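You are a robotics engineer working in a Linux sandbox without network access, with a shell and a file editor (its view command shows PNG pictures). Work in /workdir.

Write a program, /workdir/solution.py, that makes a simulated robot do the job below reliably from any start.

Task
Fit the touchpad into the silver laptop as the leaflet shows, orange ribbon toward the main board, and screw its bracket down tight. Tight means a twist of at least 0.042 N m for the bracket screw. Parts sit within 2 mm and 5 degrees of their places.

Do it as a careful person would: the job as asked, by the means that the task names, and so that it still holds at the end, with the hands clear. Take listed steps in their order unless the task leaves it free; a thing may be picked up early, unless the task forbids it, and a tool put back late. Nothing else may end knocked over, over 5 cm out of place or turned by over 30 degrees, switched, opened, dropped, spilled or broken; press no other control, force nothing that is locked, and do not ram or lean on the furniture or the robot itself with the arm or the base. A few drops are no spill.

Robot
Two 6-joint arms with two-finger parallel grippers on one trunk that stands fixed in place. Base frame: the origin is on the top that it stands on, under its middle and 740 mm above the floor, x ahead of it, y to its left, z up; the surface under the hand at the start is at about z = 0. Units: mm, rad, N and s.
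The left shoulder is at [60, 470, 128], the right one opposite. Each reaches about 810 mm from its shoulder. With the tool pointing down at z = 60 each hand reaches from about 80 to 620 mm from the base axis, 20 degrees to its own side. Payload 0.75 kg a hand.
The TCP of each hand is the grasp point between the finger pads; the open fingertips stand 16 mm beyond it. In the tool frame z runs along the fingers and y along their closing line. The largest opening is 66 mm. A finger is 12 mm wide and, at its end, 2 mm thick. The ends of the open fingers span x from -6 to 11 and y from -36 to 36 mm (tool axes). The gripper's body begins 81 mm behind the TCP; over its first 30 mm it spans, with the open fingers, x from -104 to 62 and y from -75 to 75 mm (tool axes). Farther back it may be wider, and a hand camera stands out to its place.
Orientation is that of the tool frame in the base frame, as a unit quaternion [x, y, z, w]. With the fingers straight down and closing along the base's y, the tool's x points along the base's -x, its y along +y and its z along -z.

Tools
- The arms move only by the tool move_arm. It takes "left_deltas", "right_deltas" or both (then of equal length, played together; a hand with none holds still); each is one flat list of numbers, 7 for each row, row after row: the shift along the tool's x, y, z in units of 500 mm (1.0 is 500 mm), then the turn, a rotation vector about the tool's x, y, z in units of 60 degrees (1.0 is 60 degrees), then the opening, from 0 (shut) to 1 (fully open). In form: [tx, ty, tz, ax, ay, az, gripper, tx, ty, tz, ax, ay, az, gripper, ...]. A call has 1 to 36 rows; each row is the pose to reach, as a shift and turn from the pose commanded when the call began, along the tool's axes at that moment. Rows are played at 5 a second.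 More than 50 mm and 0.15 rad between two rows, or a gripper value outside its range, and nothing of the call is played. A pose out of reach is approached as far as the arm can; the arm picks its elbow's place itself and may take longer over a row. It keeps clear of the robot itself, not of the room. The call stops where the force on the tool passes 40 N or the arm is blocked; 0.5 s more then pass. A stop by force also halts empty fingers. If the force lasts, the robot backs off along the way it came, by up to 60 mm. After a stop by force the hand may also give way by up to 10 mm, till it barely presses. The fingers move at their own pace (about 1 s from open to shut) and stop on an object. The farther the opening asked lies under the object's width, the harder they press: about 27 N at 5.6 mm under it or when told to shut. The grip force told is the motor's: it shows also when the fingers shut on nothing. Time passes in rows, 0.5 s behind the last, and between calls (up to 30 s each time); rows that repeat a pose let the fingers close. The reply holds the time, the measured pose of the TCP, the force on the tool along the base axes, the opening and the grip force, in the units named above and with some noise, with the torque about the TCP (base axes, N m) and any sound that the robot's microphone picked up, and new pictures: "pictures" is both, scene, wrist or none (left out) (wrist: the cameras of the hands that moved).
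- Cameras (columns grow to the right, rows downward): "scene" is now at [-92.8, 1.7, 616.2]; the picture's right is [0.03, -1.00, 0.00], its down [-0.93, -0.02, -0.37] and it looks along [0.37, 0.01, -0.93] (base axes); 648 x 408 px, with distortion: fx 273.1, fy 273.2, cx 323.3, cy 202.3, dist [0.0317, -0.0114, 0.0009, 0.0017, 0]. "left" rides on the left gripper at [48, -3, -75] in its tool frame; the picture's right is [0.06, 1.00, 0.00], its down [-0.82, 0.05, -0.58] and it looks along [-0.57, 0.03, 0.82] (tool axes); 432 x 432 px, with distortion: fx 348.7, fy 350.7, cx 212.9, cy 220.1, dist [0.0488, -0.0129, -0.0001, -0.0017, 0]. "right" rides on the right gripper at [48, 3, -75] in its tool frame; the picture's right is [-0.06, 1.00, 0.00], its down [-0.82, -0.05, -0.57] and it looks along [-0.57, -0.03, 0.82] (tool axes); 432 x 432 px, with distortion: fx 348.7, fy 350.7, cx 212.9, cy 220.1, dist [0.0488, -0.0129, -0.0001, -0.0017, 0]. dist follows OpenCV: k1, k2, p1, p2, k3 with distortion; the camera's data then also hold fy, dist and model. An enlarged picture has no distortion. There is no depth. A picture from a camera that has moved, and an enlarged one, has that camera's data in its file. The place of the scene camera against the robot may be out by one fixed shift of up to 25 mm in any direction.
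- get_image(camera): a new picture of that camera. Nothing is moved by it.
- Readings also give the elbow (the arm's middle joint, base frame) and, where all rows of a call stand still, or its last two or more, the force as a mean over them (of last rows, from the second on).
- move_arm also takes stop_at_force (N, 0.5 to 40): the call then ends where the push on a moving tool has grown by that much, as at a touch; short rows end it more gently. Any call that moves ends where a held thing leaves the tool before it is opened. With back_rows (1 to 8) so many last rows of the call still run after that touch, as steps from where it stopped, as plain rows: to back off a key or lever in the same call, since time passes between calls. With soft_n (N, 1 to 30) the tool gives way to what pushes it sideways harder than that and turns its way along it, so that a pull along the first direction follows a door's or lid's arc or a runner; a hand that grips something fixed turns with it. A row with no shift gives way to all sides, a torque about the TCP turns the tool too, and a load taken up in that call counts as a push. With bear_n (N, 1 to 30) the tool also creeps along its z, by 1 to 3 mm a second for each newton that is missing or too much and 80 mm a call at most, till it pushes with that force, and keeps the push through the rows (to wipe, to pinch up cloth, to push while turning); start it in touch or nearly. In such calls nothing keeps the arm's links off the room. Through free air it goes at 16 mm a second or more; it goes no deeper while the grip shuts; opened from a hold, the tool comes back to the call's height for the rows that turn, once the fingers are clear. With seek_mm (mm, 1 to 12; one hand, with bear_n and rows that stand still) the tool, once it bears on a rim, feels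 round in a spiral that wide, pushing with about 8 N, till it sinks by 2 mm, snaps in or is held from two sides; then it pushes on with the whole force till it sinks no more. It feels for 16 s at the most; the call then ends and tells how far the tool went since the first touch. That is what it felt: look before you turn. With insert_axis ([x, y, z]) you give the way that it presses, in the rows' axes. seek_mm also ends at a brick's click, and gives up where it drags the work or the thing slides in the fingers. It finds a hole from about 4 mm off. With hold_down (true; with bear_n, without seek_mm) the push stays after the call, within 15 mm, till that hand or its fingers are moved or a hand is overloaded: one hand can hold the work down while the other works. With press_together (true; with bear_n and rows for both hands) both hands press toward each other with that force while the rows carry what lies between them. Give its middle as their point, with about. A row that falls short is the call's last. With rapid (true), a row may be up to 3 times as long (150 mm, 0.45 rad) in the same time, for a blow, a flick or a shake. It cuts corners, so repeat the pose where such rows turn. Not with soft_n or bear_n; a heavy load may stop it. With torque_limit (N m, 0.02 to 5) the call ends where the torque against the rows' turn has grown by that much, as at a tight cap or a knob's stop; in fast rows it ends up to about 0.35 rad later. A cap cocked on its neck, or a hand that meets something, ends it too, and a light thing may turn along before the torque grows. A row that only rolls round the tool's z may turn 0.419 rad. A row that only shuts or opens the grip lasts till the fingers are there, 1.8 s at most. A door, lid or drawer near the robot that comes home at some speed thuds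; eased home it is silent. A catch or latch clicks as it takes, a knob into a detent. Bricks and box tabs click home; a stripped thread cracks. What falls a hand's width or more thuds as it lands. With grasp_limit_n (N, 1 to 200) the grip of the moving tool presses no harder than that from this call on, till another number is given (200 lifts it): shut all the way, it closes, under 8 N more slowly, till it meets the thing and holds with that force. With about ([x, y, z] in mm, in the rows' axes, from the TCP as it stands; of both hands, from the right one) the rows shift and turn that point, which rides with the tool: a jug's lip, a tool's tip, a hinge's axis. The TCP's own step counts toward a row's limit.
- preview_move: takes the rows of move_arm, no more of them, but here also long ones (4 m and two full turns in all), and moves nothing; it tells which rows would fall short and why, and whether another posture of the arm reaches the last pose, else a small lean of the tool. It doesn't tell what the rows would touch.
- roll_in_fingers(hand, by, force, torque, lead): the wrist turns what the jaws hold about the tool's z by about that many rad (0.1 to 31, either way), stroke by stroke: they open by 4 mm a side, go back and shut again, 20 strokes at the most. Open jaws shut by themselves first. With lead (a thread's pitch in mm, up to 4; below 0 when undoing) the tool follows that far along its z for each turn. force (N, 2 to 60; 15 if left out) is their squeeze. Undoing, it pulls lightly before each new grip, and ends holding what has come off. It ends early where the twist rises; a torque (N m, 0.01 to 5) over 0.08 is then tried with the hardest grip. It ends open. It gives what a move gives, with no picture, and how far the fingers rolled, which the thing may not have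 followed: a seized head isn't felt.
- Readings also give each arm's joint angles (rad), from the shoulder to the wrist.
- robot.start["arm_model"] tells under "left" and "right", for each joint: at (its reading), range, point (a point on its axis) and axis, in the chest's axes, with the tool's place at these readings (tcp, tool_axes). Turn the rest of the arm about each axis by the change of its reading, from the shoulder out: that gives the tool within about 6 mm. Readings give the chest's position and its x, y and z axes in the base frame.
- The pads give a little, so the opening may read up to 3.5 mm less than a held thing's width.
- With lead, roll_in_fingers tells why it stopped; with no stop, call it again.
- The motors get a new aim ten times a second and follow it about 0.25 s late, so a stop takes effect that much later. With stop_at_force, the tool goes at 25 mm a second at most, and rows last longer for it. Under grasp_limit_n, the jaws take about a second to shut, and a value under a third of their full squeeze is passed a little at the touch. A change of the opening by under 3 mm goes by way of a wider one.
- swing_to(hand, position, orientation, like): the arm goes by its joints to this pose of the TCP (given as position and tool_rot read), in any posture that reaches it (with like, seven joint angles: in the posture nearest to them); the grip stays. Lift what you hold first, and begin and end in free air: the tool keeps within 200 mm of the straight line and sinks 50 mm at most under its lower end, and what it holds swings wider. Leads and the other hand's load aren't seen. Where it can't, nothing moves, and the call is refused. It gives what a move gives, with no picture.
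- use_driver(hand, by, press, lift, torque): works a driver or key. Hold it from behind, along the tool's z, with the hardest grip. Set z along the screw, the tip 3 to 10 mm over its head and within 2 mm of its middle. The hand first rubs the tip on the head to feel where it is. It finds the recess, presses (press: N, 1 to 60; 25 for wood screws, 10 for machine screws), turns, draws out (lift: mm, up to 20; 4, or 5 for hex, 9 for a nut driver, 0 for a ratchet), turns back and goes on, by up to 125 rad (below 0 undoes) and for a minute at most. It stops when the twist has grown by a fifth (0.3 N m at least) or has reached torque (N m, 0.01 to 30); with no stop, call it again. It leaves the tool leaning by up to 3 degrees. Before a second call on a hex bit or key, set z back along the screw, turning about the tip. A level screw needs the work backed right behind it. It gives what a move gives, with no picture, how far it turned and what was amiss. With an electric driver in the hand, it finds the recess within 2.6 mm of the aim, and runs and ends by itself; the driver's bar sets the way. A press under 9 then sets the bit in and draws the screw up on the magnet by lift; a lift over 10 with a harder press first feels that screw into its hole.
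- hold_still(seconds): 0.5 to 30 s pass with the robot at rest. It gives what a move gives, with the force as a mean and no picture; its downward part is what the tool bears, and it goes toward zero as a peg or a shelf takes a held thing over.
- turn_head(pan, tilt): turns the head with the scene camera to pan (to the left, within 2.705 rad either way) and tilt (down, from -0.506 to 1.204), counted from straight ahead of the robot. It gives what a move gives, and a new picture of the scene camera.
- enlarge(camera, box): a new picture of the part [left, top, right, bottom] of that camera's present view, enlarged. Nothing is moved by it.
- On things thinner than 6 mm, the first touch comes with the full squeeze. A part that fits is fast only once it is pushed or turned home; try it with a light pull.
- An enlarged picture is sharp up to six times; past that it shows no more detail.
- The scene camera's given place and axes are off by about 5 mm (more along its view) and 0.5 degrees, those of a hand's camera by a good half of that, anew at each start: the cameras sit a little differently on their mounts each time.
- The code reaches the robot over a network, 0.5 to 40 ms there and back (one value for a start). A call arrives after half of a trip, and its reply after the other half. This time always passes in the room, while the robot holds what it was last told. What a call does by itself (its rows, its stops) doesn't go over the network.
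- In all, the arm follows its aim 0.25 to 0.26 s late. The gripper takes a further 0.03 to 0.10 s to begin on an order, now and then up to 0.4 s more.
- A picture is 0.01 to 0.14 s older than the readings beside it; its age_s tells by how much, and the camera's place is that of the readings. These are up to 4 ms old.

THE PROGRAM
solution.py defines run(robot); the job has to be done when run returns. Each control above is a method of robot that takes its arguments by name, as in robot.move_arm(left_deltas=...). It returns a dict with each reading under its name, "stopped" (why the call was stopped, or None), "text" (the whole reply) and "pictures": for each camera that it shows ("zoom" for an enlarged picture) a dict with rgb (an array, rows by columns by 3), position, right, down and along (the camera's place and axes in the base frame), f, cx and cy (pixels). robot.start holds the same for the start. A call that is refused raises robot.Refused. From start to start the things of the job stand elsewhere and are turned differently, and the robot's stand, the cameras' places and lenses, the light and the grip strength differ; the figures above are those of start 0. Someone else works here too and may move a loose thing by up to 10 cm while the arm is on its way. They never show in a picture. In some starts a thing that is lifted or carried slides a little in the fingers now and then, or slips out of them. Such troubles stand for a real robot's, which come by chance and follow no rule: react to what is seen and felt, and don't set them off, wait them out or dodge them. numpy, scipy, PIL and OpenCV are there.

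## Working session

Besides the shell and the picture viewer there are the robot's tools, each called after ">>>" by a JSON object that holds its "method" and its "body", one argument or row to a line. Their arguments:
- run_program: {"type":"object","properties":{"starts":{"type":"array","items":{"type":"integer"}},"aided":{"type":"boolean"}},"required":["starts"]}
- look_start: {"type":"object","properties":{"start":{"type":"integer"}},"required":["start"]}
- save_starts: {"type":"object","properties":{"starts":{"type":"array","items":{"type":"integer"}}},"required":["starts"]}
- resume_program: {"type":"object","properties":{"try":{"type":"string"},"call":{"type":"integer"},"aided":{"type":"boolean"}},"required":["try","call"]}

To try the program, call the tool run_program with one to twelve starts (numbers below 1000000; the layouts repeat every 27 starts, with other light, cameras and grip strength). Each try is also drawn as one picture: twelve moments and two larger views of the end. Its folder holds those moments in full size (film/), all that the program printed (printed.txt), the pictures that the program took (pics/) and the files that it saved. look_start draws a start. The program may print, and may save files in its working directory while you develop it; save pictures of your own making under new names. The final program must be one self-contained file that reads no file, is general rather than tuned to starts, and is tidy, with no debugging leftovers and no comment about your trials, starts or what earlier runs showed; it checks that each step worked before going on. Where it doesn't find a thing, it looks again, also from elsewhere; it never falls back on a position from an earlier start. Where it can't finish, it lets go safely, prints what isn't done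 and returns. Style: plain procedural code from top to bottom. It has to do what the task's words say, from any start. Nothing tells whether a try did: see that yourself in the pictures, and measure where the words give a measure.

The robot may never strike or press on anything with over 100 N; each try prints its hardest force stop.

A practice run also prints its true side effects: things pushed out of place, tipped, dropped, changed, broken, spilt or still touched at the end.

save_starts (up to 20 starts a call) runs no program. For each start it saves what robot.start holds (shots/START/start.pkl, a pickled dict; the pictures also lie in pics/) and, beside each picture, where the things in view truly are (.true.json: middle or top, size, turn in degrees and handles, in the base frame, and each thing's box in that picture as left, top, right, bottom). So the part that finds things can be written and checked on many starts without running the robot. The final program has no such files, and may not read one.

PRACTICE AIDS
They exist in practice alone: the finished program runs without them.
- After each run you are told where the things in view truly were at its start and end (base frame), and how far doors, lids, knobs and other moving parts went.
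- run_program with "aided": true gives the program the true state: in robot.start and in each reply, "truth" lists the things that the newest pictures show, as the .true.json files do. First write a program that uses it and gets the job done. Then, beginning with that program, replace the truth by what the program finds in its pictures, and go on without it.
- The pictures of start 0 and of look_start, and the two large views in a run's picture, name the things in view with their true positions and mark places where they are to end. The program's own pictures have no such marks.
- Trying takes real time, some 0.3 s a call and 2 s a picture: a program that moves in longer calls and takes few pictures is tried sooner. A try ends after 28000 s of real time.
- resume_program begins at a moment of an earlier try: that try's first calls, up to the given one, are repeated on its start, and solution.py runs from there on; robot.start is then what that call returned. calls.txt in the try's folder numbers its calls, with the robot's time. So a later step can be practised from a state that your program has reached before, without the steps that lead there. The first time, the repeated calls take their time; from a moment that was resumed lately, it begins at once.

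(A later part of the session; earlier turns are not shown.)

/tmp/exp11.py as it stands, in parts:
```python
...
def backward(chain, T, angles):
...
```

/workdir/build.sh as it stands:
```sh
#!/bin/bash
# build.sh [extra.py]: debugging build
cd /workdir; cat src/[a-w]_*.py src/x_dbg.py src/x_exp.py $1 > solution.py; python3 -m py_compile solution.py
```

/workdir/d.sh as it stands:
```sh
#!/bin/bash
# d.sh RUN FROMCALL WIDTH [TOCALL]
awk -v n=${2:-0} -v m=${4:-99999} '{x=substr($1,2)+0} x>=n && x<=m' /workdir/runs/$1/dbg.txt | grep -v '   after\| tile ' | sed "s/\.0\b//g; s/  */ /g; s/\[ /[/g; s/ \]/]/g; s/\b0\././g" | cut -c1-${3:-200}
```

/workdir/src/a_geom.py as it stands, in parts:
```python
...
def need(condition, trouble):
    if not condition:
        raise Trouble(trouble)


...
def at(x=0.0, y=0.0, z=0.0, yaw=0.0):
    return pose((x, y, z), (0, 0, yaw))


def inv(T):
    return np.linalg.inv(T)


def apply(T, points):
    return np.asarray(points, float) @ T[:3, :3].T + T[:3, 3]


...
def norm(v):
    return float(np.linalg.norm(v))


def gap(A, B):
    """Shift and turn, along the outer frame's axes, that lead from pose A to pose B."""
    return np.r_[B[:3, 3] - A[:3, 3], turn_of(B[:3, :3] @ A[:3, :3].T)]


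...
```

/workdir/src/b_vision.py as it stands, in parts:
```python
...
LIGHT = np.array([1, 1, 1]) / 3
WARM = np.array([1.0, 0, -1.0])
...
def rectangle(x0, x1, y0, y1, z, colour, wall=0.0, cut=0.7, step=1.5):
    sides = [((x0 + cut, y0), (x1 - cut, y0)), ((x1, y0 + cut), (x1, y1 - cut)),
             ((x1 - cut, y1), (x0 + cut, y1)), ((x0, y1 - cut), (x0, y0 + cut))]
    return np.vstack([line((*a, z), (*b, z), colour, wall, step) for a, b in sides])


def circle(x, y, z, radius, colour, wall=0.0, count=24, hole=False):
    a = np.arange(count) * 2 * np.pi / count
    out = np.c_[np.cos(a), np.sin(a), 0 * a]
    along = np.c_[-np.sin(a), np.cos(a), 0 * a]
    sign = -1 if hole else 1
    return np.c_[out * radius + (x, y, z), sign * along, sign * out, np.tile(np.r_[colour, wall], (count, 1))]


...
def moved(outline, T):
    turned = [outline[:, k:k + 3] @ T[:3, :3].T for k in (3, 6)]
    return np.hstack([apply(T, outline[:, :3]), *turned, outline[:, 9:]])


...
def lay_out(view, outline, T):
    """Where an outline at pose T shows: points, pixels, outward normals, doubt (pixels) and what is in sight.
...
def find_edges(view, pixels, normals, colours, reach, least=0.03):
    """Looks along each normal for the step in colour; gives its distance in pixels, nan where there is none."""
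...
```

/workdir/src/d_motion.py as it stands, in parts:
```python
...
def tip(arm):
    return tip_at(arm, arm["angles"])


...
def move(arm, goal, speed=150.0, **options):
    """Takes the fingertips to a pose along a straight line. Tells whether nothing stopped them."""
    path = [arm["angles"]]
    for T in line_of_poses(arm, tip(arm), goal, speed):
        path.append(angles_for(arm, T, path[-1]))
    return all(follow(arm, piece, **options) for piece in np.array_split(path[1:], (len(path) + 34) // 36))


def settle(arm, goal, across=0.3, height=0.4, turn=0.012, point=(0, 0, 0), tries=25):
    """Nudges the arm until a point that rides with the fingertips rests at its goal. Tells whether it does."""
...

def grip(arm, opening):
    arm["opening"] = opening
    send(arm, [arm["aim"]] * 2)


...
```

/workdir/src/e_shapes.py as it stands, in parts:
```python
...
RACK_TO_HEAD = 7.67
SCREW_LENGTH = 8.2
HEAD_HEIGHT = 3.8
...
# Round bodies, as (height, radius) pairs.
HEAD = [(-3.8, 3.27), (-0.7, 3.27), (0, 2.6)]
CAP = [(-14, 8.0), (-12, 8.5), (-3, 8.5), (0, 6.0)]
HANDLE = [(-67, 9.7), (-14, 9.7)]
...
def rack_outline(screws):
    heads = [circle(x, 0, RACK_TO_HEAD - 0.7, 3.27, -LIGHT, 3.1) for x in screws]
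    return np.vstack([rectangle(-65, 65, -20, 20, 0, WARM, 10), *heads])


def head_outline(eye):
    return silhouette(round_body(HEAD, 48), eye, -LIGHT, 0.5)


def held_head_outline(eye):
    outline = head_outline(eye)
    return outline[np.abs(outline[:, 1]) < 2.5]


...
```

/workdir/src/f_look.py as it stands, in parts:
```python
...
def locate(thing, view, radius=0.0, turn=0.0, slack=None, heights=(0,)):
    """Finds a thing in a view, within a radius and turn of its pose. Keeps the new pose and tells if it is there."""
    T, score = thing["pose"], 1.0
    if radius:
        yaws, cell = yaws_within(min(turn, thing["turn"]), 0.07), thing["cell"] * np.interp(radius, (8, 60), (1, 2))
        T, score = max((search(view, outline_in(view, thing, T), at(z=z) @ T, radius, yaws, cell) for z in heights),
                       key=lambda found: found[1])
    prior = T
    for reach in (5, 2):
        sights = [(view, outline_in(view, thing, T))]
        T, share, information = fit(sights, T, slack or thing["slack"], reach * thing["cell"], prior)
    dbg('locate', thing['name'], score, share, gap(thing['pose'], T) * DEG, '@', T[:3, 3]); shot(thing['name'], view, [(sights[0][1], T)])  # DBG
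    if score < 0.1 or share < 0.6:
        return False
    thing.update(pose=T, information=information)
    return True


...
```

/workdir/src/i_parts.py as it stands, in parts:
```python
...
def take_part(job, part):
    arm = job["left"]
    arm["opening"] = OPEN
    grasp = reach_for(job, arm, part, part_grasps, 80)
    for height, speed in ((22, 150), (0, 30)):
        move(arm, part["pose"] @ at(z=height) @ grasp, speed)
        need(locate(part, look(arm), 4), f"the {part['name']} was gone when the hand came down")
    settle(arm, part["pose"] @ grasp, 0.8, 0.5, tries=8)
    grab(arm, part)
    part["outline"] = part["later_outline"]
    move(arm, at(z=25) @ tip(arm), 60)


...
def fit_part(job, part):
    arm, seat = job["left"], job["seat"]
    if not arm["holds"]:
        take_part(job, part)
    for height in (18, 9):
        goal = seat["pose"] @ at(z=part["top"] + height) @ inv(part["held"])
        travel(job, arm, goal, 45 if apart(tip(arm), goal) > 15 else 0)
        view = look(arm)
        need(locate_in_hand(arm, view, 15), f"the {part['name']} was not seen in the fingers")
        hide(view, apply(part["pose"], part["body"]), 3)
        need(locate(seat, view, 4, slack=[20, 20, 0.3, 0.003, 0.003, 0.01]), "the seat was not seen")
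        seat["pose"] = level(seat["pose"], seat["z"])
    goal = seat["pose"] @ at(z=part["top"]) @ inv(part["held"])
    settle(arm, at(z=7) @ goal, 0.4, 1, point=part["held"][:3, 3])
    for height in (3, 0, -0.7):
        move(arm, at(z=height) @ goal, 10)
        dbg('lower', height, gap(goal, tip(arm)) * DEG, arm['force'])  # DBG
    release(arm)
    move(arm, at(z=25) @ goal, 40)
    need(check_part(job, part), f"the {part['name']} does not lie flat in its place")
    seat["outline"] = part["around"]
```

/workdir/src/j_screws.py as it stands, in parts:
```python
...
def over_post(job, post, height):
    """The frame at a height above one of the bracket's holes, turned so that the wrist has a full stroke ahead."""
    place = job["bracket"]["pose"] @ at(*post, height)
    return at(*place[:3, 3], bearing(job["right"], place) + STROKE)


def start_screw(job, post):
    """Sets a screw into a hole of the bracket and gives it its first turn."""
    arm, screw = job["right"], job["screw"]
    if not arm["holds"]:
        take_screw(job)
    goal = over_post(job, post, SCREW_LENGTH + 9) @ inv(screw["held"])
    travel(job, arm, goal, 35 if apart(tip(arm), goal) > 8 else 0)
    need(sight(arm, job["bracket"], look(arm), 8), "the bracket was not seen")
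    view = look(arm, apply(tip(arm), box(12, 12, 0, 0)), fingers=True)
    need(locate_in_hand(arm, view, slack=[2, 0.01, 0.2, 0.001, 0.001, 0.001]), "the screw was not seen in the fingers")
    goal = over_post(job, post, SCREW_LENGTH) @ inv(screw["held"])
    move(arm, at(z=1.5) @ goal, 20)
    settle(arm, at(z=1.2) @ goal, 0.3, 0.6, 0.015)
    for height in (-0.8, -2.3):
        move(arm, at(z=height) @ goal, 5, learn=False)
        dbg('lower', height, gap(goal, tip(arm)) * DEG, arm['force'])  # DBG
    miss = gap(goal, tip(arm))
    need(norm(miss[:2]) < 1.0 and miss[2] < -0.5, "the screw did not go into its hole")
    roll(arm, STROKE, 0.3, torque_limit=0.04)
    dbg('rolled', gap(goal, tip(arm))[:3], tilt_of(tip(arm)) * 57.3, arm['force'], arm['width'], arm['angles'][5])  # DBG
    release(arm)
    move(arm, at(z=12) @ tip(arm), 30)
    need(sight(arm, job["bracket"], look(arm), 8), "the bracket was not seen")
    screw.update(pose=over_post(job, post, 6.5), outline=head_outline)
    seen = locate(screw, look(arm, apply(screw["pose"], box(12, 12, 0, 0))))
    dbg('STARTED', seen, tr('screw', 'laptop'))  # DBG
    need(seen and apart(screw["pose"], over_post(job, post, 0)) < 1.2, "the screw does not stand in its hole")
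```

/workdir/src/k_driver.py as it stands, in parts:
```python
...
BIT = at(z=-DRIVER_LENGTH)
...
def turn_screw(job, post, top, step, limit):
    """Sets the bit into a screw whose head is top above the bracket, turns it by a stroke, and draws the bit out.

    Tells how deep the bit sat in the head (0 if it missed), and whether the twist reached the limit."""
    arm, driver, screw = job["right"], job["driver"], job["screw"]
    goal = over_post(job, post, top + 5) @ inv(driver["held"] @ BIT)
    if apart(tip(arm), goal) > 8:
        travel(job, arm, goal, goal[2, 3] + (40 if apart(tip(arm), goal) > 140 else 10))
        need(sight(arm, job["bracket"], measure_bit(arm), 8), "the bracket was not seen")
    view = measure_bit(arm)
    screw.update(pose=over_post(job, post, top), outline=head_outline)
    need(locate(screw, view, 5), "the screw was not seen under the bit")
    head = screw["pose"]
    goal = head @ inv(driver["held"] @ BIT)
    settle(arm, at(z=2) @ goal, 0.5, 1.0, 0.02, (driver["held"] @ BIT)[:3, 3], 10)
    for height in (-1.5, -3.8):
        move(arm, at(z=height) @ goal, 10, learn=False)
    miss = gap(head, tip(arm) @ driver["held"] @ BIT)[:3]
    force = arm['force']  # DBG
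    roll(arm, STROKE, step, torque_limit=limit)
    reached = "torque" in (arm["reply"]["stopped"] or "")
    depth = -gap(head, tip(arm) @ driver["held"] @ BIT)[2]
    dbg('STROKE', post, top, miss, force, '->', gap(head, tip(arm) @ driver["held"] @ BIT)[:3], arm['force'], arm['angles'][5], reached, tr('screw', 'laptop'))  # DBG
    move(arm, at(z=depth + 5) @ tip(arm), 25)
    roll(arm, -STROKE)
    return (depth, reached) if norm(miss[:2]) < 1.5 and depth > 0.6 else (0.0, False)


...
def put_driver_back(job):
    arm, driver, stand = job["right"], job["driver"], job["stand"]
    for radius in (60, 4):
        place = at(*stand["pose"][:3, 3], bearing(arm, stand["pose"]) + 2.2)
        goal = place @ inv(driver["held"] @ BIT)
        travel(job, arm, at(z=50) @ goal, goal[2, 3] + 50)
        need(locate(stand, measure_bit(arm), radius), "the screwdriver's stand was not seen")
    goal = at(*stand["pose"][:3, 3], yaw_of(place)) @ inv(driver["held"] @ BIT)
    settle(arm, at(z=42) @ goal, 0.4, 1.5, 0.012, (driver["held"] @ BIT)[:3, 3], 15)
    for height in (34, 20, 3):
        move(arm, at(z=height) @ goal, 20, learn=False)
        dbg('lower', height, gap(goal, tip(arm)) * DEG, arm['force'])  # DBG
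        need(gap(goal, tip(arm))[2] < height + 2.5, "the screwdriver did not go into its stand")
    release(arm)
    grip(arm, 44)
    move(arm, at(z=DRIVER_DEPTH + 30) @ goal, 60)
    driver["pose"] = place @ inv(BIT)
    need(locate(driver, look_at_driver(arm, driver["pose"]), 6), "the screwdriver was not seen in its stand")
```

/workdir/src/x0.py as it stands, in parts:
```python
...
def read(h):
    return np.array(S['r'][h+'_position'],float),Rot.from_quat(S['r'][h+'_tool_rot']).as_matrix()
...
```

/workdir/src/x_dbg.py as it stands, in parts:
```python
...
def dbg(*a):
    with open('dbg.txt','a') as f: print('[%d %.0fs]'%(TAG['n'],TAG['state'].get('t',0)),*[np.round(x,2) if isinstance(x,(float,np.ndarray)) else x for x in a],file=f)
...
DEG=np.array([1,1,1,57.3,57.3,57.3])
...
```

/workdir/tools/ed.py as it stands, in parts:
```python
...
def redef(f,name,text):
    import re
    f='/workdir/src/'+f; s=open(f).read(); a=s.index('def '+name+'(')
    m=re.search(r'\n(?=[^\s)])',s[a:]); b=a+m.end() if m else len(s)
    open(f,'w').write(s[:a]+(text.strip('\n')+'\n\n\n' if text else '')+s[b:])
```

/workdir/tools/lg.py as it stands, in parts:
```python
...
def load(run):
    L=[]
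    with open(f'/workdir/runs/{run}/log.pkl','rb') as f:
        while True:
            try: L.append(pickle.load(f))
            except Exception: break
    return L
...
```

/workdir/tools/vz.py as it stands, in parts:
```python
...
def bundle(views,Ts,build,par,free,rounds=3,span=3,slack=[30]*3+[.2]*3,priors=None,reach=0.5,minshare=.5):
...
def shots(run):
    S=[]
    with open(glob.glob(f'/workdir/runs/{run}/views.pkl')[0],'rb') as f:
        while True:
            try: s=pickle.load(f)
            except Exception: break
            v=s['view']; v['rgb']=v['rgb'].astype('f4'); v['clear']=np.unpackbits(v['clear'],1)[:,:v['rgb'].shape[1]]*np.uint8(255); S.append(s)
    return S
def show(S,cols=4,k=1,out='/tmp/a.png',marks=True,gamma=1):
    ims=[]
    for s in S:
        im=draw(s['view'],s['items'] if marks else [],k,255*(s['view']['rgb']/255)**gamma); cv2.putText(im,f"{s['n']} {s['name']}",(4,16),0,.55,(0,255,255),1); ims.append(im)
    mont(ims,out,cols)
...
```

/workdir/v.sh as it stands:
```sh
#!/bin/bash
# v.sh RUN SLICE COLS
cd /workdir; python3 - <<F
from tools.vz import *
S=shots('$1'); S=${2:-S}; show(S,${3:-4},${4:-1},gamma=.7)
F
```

View /tmp/a.png

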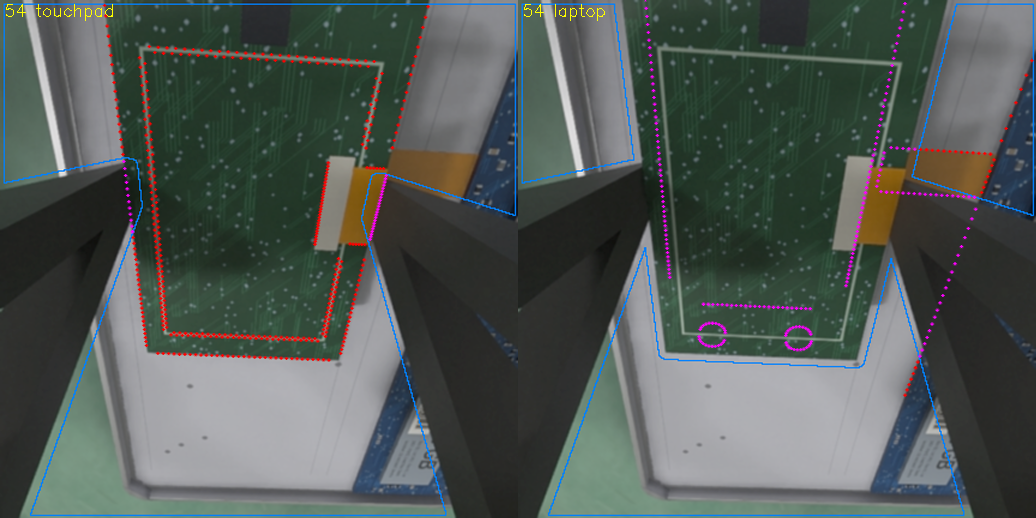

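```bash
cd /workdir; cat >> tools/vz.py <<'E'
def trace(run,h,a,b,point=(0,0,0)):
    L=load(run)
    for i in range(a,min(b+1,len(L)-1)):
        l=L[i]
        if l['what']!='move_arm' or h+'_deltas' not in l['kw']: continue
        A=L[i+1]['arms'][h]; A0=l['arms'][h]; T=tip(A)
        print(l['n'],l['t'],len(l['kw'][h+'_deltas'])//7,np.round(apply(T,point),2),'tilt',np.round(T[:2,2]*57.3,2),'dq',np.round((A['angles']-A0['angles'])*1000,1),'lag',np.round((backward(A['chain'],A['aim'],A['angles'])-A['angles'])*1000,1)[:5],'m',np.round(A0['lag'][:4].ravel()*1000,1))
E
python3 - <<E
from tools.vz import *
trace('026_start0','left',34,47); trace('026_start12','left',36,46)
E
```

```text
34 29.8 3 [266.85 346.23  35.92] tilt [-0.59 -0.52] dq [ -10.3  119.9  106.7    0.9 -223.8   -7.1] lag [  8.1  16.4   4.8 -17.5  -8. ] m [ 1.7  2.6  3.3  9.6 -6.   8.6  0.4  1. ]
36 31.6 6 [267.79 345.08  11.54] tilt [-0.08  0.09] dq [  12.9   65.6   33.9  -18.3 -103.3   18. ] lag [  4.9   9.5   5.9 -13.5  -1.1] m [ 6.5  1.1  5.1 10.8 -4.9  9.  -8.3  5. ]
38 32.4 1 [267.02 345.34  12.98] tilt [0.18 0.04] dq [  0.2 -10.    5.8  -4.   -2.8  13.9] lag [-0.6 -6.3  5.3 -4.4  5.1] m [ 5.2  1.   2.7  9.6 -4.2  9.2 -8.4  5. ]
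39 33.1 1 [266.48 345.42  12.77] tilt [ 0.09 -0.01] dq [-0.5 -0.4  1.4  2.1 -0.2 -8.7] lag [-0.1 -7.3  5.8 -8.3  4.9] m [ 3.8  2.1  2.9  9.4 -4.1  9.2 -6.1  3.9]
40 33.9 1 [265.6  346.17  13.21] tilt [0.11 0.05] dq [ 0.3 -4.5  3.1 -1.5  1.6 -4.6] lag [-2.4 -3.2  3.  -6.9  3.1] m [ 3.5  2.4  2.8  9.6 -3.9  9.3 -8.4  1.9]
41 34.6 1 [268.   345.39  13.77] tilt [ 0.17 -0.06] dq [-3.3  4.6 -7.9  1.4  1.4 -7.6] lag [ 0.9 12.4 -9.  -9.8  3.3] m [ 2.9  2.8  3.4  9.1 -4.4  9.1 -8.4  1.9]
42 35.4 1 [265.9  346.45  12.39] tilt [-0.08  0.1 ] dq [ 0.8  0.1  6.2  0.  -1.3  3.1] lag [ 1.8 12.1  2.2 -8.4  6. ] m [ 3.   2.7  3.4  9.1 -2.4  7.3 -8.4  1.9]
43 36.1 1 [265.79 345.42  12.5 ] tilt [-0.16 -0.02] dq [ 1.7  1.1 -1.8  3.3  0.8 -4.7] lag [ -2.3   1.   -9.8 -11.7   3.9] m [ 3.   2.7  3.4  9.1 -2.7  7.  -8.4  1.9]
44 36.9 1 [266.43 344.9   13.09] tilt [-0.08 -0.17] dq [-0.9 -0.8 -1.8  2.2  0.2 -0.2] lag [ -4.   -4.9  -6.8 -11.9   4.6] m [ 2.7  2.9  3.4  9.1 -2.7  7.  -9.7  1. ]
45 37.8 1 [264.85 346.92  11.23] tilt [-0.24 -0.08] dq [-3.6  0.1  8.5  0.1 -5.5  0.1] lag [ -2.5   5.3  -3.1 -10.4  10.2] m [  2.2   3.2   3.4   9.1  -2.7   7.  -10.3   1. ]
46 39.5 2 [264.95 347.57  10.96] tilt [-0.25  0.02] dq [-1.2  0.7  0.4 -1.9 -0.1  4.9] lag [-1.2  4.6 -3.6 -8.5 10.3] m [  2.    3.3   3.4   9.1  -3.8   6.3 -10.3   1. ]
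47 40.8 4 [263.91 348.4   35.45] tilt [-0.37  0.11] dq [ -0.5 -67.7 -33.7  -0.4 104.    0. ] lag [  2.5  -4.6 -13.5 -10.1  11.6] m [  2.    3.3   3.4   9.1  -3.8   6.3 -10.3   1. ]
37 29.8 3 [322.08 351.09  38.86] tilt [ 0.24 -1.07] dq [  -2.5   98.6   94.8   11.1 -211.7  -11. ] lag [  3.2   4.   13.  -11.3  -5.9] m [  7.    3.5  12.    1.  -10.4   1.8  -8.8   4.6]
39 31.8 7 [318.64 354.71  14.2 ] tilt [ 0.28 -0.86] dq [ -5.6  46.   50.1  -2.3 -96.3  -4.9] lag [  5.   12.6   3.1 -20.3   1.7] m [  6.9   3.6   7.8   1.   -0.3   6.4 -12.1   3.1]
41 32.6 1 [317.65 354.9   13.16] tilt [-0.1  -0.53] dq [-0.3  5.8 -3.1 -1.8  4.3 10.4] lag [  0.2  10.3 -10.7 -12.4   8.2] m [  7.5   3.4   9.2   1.5  -1.4   6.  -14.2   4.5]
42 33.3 1 [318.78 354.29  13.79] tilt [ 0.06 -0.6 ] dq [ 0.4  0.2 -3.1 -0.4 -0.1 -2.4] lag [ -0.5   5.2  -7.6 -13.9   3.6] m [  6.5   3.7   9.1   1.5  -2.6   7.  -14.2   4.5]
43 34.0 1 [318.37 354.92  13.55] tilt [ 0.03 -0.45] dq [ 0.2 -0.2  1.3 -2.8  0.6  2. ] lag [ -1.3   3.7   5.3 -11.4   2.9] m [  5.9   4.    8.2   2.2  -2.2   6.6 -14.2   4.5]
44 35.6 2 [318.14 354.74  13.45] tilt [ 0.07 -0.38] dq [ 2.  -0.2  0.7 -1.8 -0.7  5. ] lag [-3.3  4.   4.6 -9.6  3.6] m [  5.3   4.2   7.7   2.6  -2.    6.7 -12.2   3.3]
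45 36.9 4 [316.57 355.75  34.69] tilt [-0.38 -0.15] dq [ -0.6 -51.8 -30.2  -0.7  90.7  -0. ] lag [  5.9  -3.5 -14.5 -13.1  12.8] m [  5.3   4.2   7.7   2.6  -2.    6.7 -12.2   3.3]
46 37.6 1 [315.12 356.28  42.01] tilt [-0.88  0.08] dq [  0.3 -14.7 -13.4   0.4  37.8  -0. ] lag [  5.   -6.8 -14.2 -13.4  11.6] m [  5.3   4.2   5.3   3.9  -3.6   7.6 -12.2   3.3]
```

```bash
cd /workdir; python3 - <<'E'
from tools.ed import *
sub('f_look.py','if score < 0.1 or share < 0.6:','if share < 0.6 or (radius > 10 and score < 0.12):')
sub('i_parts.py','settle(arm, part["pose"] @ grasp, 0.8, 0.5, tries=8)','settle(arm, part["pose"] @ grasp, 1.5, 0.7, 0.02, tries=8)','settle(arm, at(z=7) @ goal, 0.4, 1,','settle(arm, at(z=7) @ goal, 0.6, 1.5,')
sub('d_motion.py','''def grip(arm, opening):''','''def sink(arm, mouth, end, least, push, play, tries):
    """Lowers the end of the held thing (a pose in the hand) into the mouth of a hole. Tells whether it went in.

    The aim lies push below the mouth; the end must sink by least, and stay within play of the hole's axis."""
    goal = mouth @ inv(end)
    for _ in range(tries):
        move(arm, at(z=2) @ goal, 20)
        settle(arm, at(z=2) @ goal, 0.45 * play, 1.0, 0.02, end[:3, 3], 12)
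        move(arm, at(z=-push) @ goal, 10, learn=False)
        miss = gap(mouth, tip(arm) @ end)
        dbg('sink', miss[:3], arm['force'])  # DBG
        if norm(miss[:2]) < play and miss[2] < -least:
            return True
        move(arm, at(z=2 - miss[2]) @ tip(arm), 20, learn=False)
    return False


def grip(arm, opening):''','''        move(arm, at(z=2) @ goal, 20)
        settle''','''        settle''')
sub('j_screws.py','''    goal = over_post(job, post, SCREW_LENGTH) @ inv(screw["held"])
    move(arm, at(z=1.5) @ goal, 20)
    settle(arm, at(z=1.2) @ goal, 0.3, 0.6, 0.015)
    for height in (-0.8, -2.3):
        move(arm, at(z=height) @ goal, 5, learn=False)
        dbg('lower', height, gap(goal, tip(arm)) * DEG, arm['force'])  # DBG
    miss = gap(goal, tip(arm))
    need(norm(miss[:2]) < 1.0 and miss[2] < -0.5, "the screw did not go into its hole")
''','''    need(sink(arm, over_post(job, post, 0), screw["held"] @ at(z=-SCREW_LENGTH), 0.6, 2.6, 0.9, 5),
         "the screw did not go into its hole")
    goal = over_post(job, post, SCREW_LENGTH) @ inv(screw["held"])  # DBG
''')
sub('k_driver.py','''    goal = head @ inv(driver["held"] @ BIT)
    settle(arm, at(z=2) @ goal, 0.5, 1.0, 0.02, (driver["held"] @ BIT)[:3, 3], 10)
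    for height in (-1.5, -3.8):
        move(arm, at(z=height) @ goal, 10, learn=False)
''','''    if not sink(arm, head, driver["held"] @ BIT, -1.0, 3.8, 1.3, 3):
        return 0.0, False
''','if norm(miss[:2]) < 1.5 and depth > 0.6 else','if depth > 0.6 else','''    miss = gap(head, tip(arm) @ driver["held"] @ BIT)[:3]
''','''    miss = gap(head, tip(arm) @ driver["held"] @ BIT)[:3]  # DBG
''','''    settle(arm, at(z=42) @ goal, 0.4, 1.5, 0.012, (driver["held"] @ BIT)[:3, 3], 15)
    for height in (34, 20, 3):
''','''    need(sink(arm, at(z=38) @ goal @ driver["held"] @ BIT, driver["held"] @ BIT, 2.8, 4.5, 1.5, 4),
         "the screwdriver did not go into its stand")
    for height in (28, 3):
''')
E
./build.sh
```

```text
(no output)
```

>>> {"method": "run_program", "body": {
  "starts": [0,12],
  "aided": true
}}

```text
start 0: the program ran to its end; ended at 150 s after 144 calls; force stops 0; side effects: none; picture: runs/027_start0/film.png
truly, at the start (base frame, mm): green touchpad middle [277.0, 342.0, 14.0], turned -103.0 degrees; touchpad bracket middle [190.0, 367.0, 16.0], turned -108.0 degrees; leaflet middle [497.0, 49.0, 133.0], turned -97.0 degrees; small screwdriver middle [325.0, -286.0, 76.0], turned -85.0 degrees; silver laptop middle [208.0, 30.0, 10.0], turned -90.0 degrees; screwdriver stand middle [324.0, -285.0, 23.0], turned -85.0 degrees; parts board middle [234.0, 354.0, 6.0], turned -106.0 degrees; duct tape middle [530.0, -390.0, 24.0], turned -90.0 degrees; screw rack middle [14.0, -237.0, 7.0], turned -77.0 degrees; mug middle [520.0, 430.0, 48.0], turned 60.0 degrees
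truly, at the end (base frame, mm): green touchpad middle [139.0, 29.0, 11.0], turned -90.0 degrees; touchpad bracket middle [139.0, 30.0, 18.0], turned -90.0 degrees; bracket screw middle [3.0, -190.0, 14.0], turned -77.0 degrees; bracket screw middle [10.0, -221.0, 14.0], turned -77.0 degrees; bracket screw middle [18.0, -253.0, 14.0], turned -77.0 degrees; bracket screw middle [25.0, -284.0, 14.0], turned -77.0 degrees; small screwdriver middle [325.0, -286.0, 76.0], turned -85.0 degrees; screwdriver stand middle [324.0, -285.0, 23.0], turned -85.0 degrees; parts board middle [234.0, 354.0, 6.0], turned -106.0 degrees; mug middle [520.0, 430.0, 48.0], turned 60.0 degrees; duct tape middle [530.0, -390.0, 24.0], turned -90.0 degrees; leaflet middle [497.0, 49.0, 133.0], turned -97.0 degrees; blue drive carton middle [250.0, -560.0, 9.0], turned -95.0 degrees; silver laptop middle [208.0, 30.0, 10.0], turned -90.0 degrees; screw rack middle [14.0, -237.0, 7.0], turned -77.0 degrees; green memory carton middle [110.0, -570.0, 9.0], turned -86.0 degrees
Stopped, because the screw was gone when the hand came down. Not done: set screw 1, set screw 2, set screw 3, set screw 4, run down screw 1, run down screw 2, run down screw 3, run down screw 4, tighten screw 1, tighten screw 2, tighten screw 3, tighten screw 4, put the screwdriver back, take the hand clear.

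start 12: the program ran to its end; ended at 142 s after 146 calls; force stops 0; side effects: none; picture: runs/027_start12/film.png
truly, at the start (base frame, mm): green touchpad middle [304.0, 349.0, 14.0], turned -111.0 degrees; touchpad bracket middle [222.0, 386.0, 16.0], turned -116.0 degrees; leaflet middle [466.0, -65.0, 133.0], turned -88.0 degrees; small screwdriver middle [213.0, -288.0, 76.0], turned -100.0 degrees; silver laptop middle [208.0, 30.0, 10.0], turned -90.0 degrees; screwdriver stand middle [212.0, -287.0, 23.0], turned -100.0 degrees; parts board middle [263.0, 368.0, 6.0], turned -114.0 degrees; screw rack middle [100.0, -294.0, 7.0], turned -113.0 degrees; mug middle [520.0, 430.0, 48.0], turned 60.0 degrees; duct tape middle [530.0, -390.0, 24.0], turned -90.0 degrees
truly, at the end (base frame, mm): green touchpad middle [139.0, 30.0, 11.0], turned -90.0 degrees; touchpad bracket middle [139.0, 30.0, 18.0], turned -90.0 degrees; bracket screw middle [119.0, -250.0, 14.0], turned -113.0 degrees; bracket screw middle [107.0, -279.0, 14.0], turned -113.0 degrees; bracket screw middle [94.0, -308.0, 14.0], turned -113.0 degrees; bracket screw middle [81.0, -338.0, 14.0], turned -113.0 degrees; small screwdriver middle [213.0, -288.0, 76.0], turned -100.0 degrees; screwdriver stand middle [212.0, -287.0, 23.0], turned -100.0 degrees; parts board middle [263.0, 368.0, 6.0], turned -114.0 degrees; screw rack middle [100.0, -294.0, 7.0], turned -113.0 degrees; mug middle [520.0, 430.0, 48.0], turned 60.0 degrees; leaflet middle [466.0, -65.0, 133.0], turned -88.0 degrees; blue drive carton middle [250.0, -560.0, 9.0], turned -95.0 degrees; duct tape middle [530.0, -390.0, 24.0], turned -90.0 degrees; silver laptop middle [208.0, 30.0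, 10.0], turned -90.0 degrees; green memory carton middle [110.0, -570.0, 9.0], turned -86.0 degrees
truly, parts that move: flat brown box left side turns from 90 (shut) to 0 (open) degrees: 0 at the start, 0 to 0 on the way, 0 at the end; flat brown box left front ear turns from 90 (shut) to 0 (open) degrees: -0 at the start, -0 to -0 on the way, -0 at the end; flat brown box left back ear turns from 90 (shut) to 0 (open) degrees: 0 at the start, 0 to 0 on the way, 0 at the end
Stopped, because the screw was gone when the hand came down. Not done: set screw 1, set screw 2, set screw 3, set screw 4, run down screw 1, run down screw 2, run down screw 3, run down screw 4, tighten screw 1, tighten screw 2, tighten screw 3, tighten screw 4, put the screwdriver back, take the hand clear.
```

```bash
cd /workdir; for r in runs/027_*; do grep 'STEP\|TROUBLE\|STOP\|PLACED' $r/dbg.txt | cut -c1-200; done
```

```text
[0 0s] STEP find the things 0
[19 13s] STEP measure the left arm 27
[28 23s] STEP fit the touchpad 40
[51 48s] PLACED touchpad [ 0.38 -0.21  0.07  0.24  0.06  0.03] touchpad:[139, 30, 11] y-90 t0 laptop:[208, 30, 10] y-90 t0
[51 48s] STEP fit the bracket 75
[82 75s] PLACED bracket [ 0.63 -0.18 -0.24  0.1  -0.12 -0.01] bracket:[139, 30, 18] y-90 t0 laptop:[208, 30, 10] y-90 t0
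[82 75s] STEP measure the right arm 112
[100 94s] STEP set screw 1 136
[111 107s] TROUBLE set screw 1 the screw was gone when the hand came down
[122 122s] TROUBLE set screw 1 the screw was gone when the hand came down
[133 136s] TROUBLE set screw 1 the screw was gone when the hand came down
[144 150s] TROUBLE set screw 1 the screw was gone when the hand came down
[0 0s] STEP find the things 0
[23 14s] STEP measure the left arm 31
[32 24s] STEP fit the touchpad 45
[57 49s] PLACED touchpad [ 0.43  0.39 -0.1   0.15  0.06  0.05] touchpad:[139, 30, 11] y-90 t0 laptop:[208, 30, 10] y-90 t0
[57 49s] STEP fit the bracket 79
[82 76s] PLACED bracket [ 0.42 -0.37  0.35 -0.12 -0.19  0.18] bracket:[139, 30, 18] y-90 t0 laptop:[208, 30, 10] y-90 t0
[82 76s] STEP measure the right arm 115
[100 94s] STEP set screw 1 139
[112 107s] TROUBLE set screw 1 the screw was gone when the hand came down
[124 119s] TROUBLE set screw 1 the screw was gone when the hand came down
[135 131s] TROUBLE set screw 1 the screw was gone when the hand came down
[146 142s] TROUBLE set screw 1 the screw was gone when the hand came down
```

```bash
cd /workdir; ./d.sh 027_start0 84 160 107;  ./v.sh 027_start0 '[s for s in S if 101<=s["n"]<=106]' 3 1
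```

```text
[88 82s] locate screwdriver's stand .72 .89 [.34 -1.49 .18 .23 .15 8.53] @ [316.34 -275.49 8.18]
[91 83s] locate screw rack .82 1 [-.11 -2.26 -3.69 .06 .15 -2.41] @ [7.89 -230.26 6.31]
[91 83s] locate screw 1 1 [.36 -.56 . . . -.] @ [-2.98 -183.85 14.06]
[91 83s] locate screw 1 1 [.31 -.51 . . . .] @ [4.47 -215.12 14.01]
[91 83s] locate screw 1 .95 [.3 -.47 . . . .] @ [11.96 -246.4 13.95]
[91 83s] locate screw 1 1 [.3 -.44 . . . .] @ [19.46 -277.68 13.9]
[94 89s] locate laptop .49 .98 [12.62 -9.09 -4.41 -1.17 -1.99 4.87] @ [143.84 28.58 4.89]
[97 92s] fingers .75 .93 [-2.82 1.1 .4 .03 .08 -.23]
[98 92s] locate laptop .66 .94 [4.17 -3.31 1.63 -.06 .55 -.76] @ [135.39 34.36 10.93]
[100 94s] locate laptop .66 .91 [-.3 .89 -.93 -.03 -.22 .04] @ [130.92 38.56 8.37]
[100 94s] STEP set screw 1 136
[102 96s] grasp screw rack [-3.58 -182.31 14.17] -.1 0
[104 98s] locate screw rack .37 1 [-2.33 .97 -2.06 -.64 -.12 .01] @ [5.56 -229.29 7.94]
[106 100s] locate screw rack .22 .82 [.21 1.01 -.7 .01 -.05 -.06] @ [5.77 -228.28 7.25]
[106 100s] locate screw 1 .48 [-.11 .11 .03 -. -. .] @ [-5.57 -181.1 14.4]
```

View /tmp/a.png

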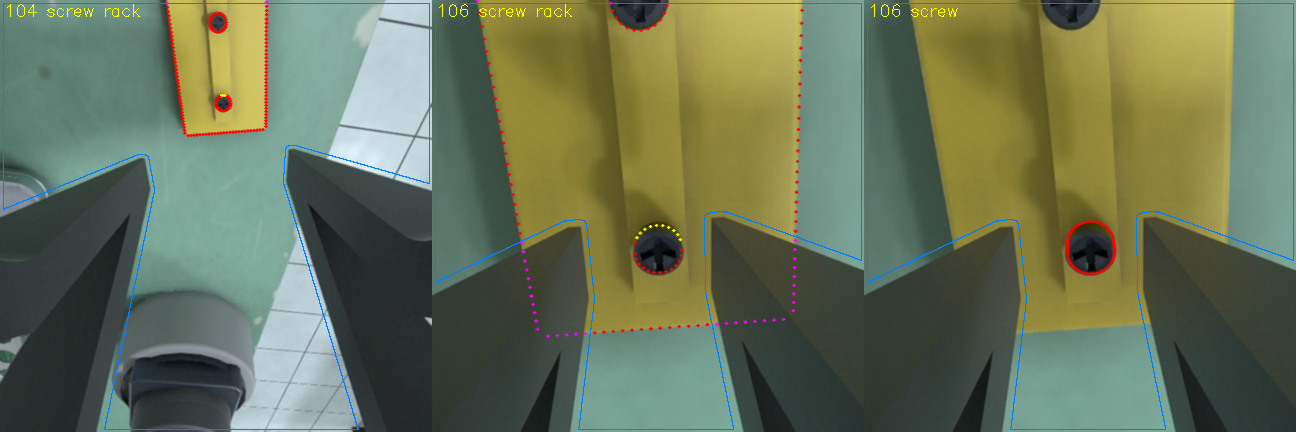

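```bash
cd /workdir; python3 - <<'E'
from tools.ed import *
redef('e_shapes.py','head_outline','''
def head_outline(count=48):
    return circle(0, 0, -0.7, 3.27, -LIGHT, HEAD_HEIGHT - 0.7, count)
''')
redef('e_shapes.py','held_head_outline','''
def held_head_outline():
    outline = head_outline()
    return outline[np.abs(outline[:, 1]) < 2.5]
''')
sub('e_shapes.py','HEAD = [(-3.8, 3.27), (-0.7, 3.27), (0, 2.6)]\n','','[circle(x, 0, RACK_TO_HEAD - 0.7, 3.27, -LIGHT, 3.1) for x in screws]','[moved(head_outline(24), at(x, 0, RACK_TO_HEAD)) for x in screws]','    outline = head_outline()\n','    outline = head_outline(96)\n')
import re
for f in ('j_screws','k_driver','w_run'):
    s=open(f'src/{f}.py').read(); s=re.sub(r'head_outline(?!\()','head_outline()',s); open(f'src/{f}.py','w').write(s)
from tools.vz import *
V=[];Ts=[]
for r in ('027_start0','027_start12'):
    S=[s for s in shots(r) if s['name']=='screw rack' and s['view']['rgb'].shape[1]==432]
    for a,b in zip(S,S[1:]):
        if b['n']-a['n']==2 and b['view']['f']>500: V.append([a['view'],b['view']]); Ts.append(b['items'][0][1]); print(gap(a['items'][0][1],b['items'][0][1])[:3])
def build(p,v):
    return np.vstack([rectangle(-p['a'],p['a'],-p['b'],p['b'],0,WARM,10)]+[circle(k*p['s'],0,p['h']-.7,p['r'],-LIGHT,3.1) for k in (-1.5,-.5,.5,1.5)])
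p=bundle(V,Ts,build,dict(a=65,b=20,s=32.2,h=7.67,r=3.27),list('abshr'))
print([T[2,3].round(2) for T in Ts])
v=V[-1][1]; o=build(p,v); _,px,n,d,s=lay_out(v,o,Ts[-1]); print(np.round(find_edges(v,px,n,o[:,9:12],5),1)[s])
show([dict(view=V[-1][1],items=[],n=0,name='')],1,2.2,gamma=.8)
E
```

```text
[ 0.213  1.012 -0.696]
[ 0.072  0.922 -0.386]
[ 0.348  0.658 -0.741]
[ 0.078  0.865 -0.231]
[-0.416  0.991 -0.014]
[-0.424  1.059 -0.028]
[-0.593  0.697  0.107]
[-0.593  0.943  0.305]
mad px 0.374 a=64.31(0.07) b=19.72(0.02) s=31.90(0.04) h=7.56(0.16) r=3.34(0.01)
[np.float64(7.76), np.float64(8.26), np.float64(8.13), np.float64(8.23), np.float64(11.06), np.float64(8.15), np.float64(10.17), np.float64(10.1)]
[ 4.1  3.8  3.8  3.5  3.5  3.2  3.   2.9  2.7  2.4  2.3  2.   1.7  1.6  1.4  1.3  0.9  0.8  0.4  0.3 -0.   1.   0.8  0.6  0.5  0.2  0.3  0.1 -0.1 -0.6 -0.7 -0.6 -0.6 -0.8 -0.7 -0.8 -0.7 -1.1 -1.5
 -1.8 -1.7  nan -1.9 -3.1 -4.3  nan  nan  nan  1.9  nan  4.6  3.   1.4 -0.1  1.2  0.1 -0.8 -1.8 -2.5 -3.7 -4.9 -2.9 -1.8 -0.4  0.8  2.1  2.8  0.1  4.7  nan  nan -0.9  0.7  2.4 -0.8  3.7  3.2  2.4
  0.6  0.2  0.  -0.2 -0.2 -0.4 -0.2 -0.1  0.   0.4  0.7]
```

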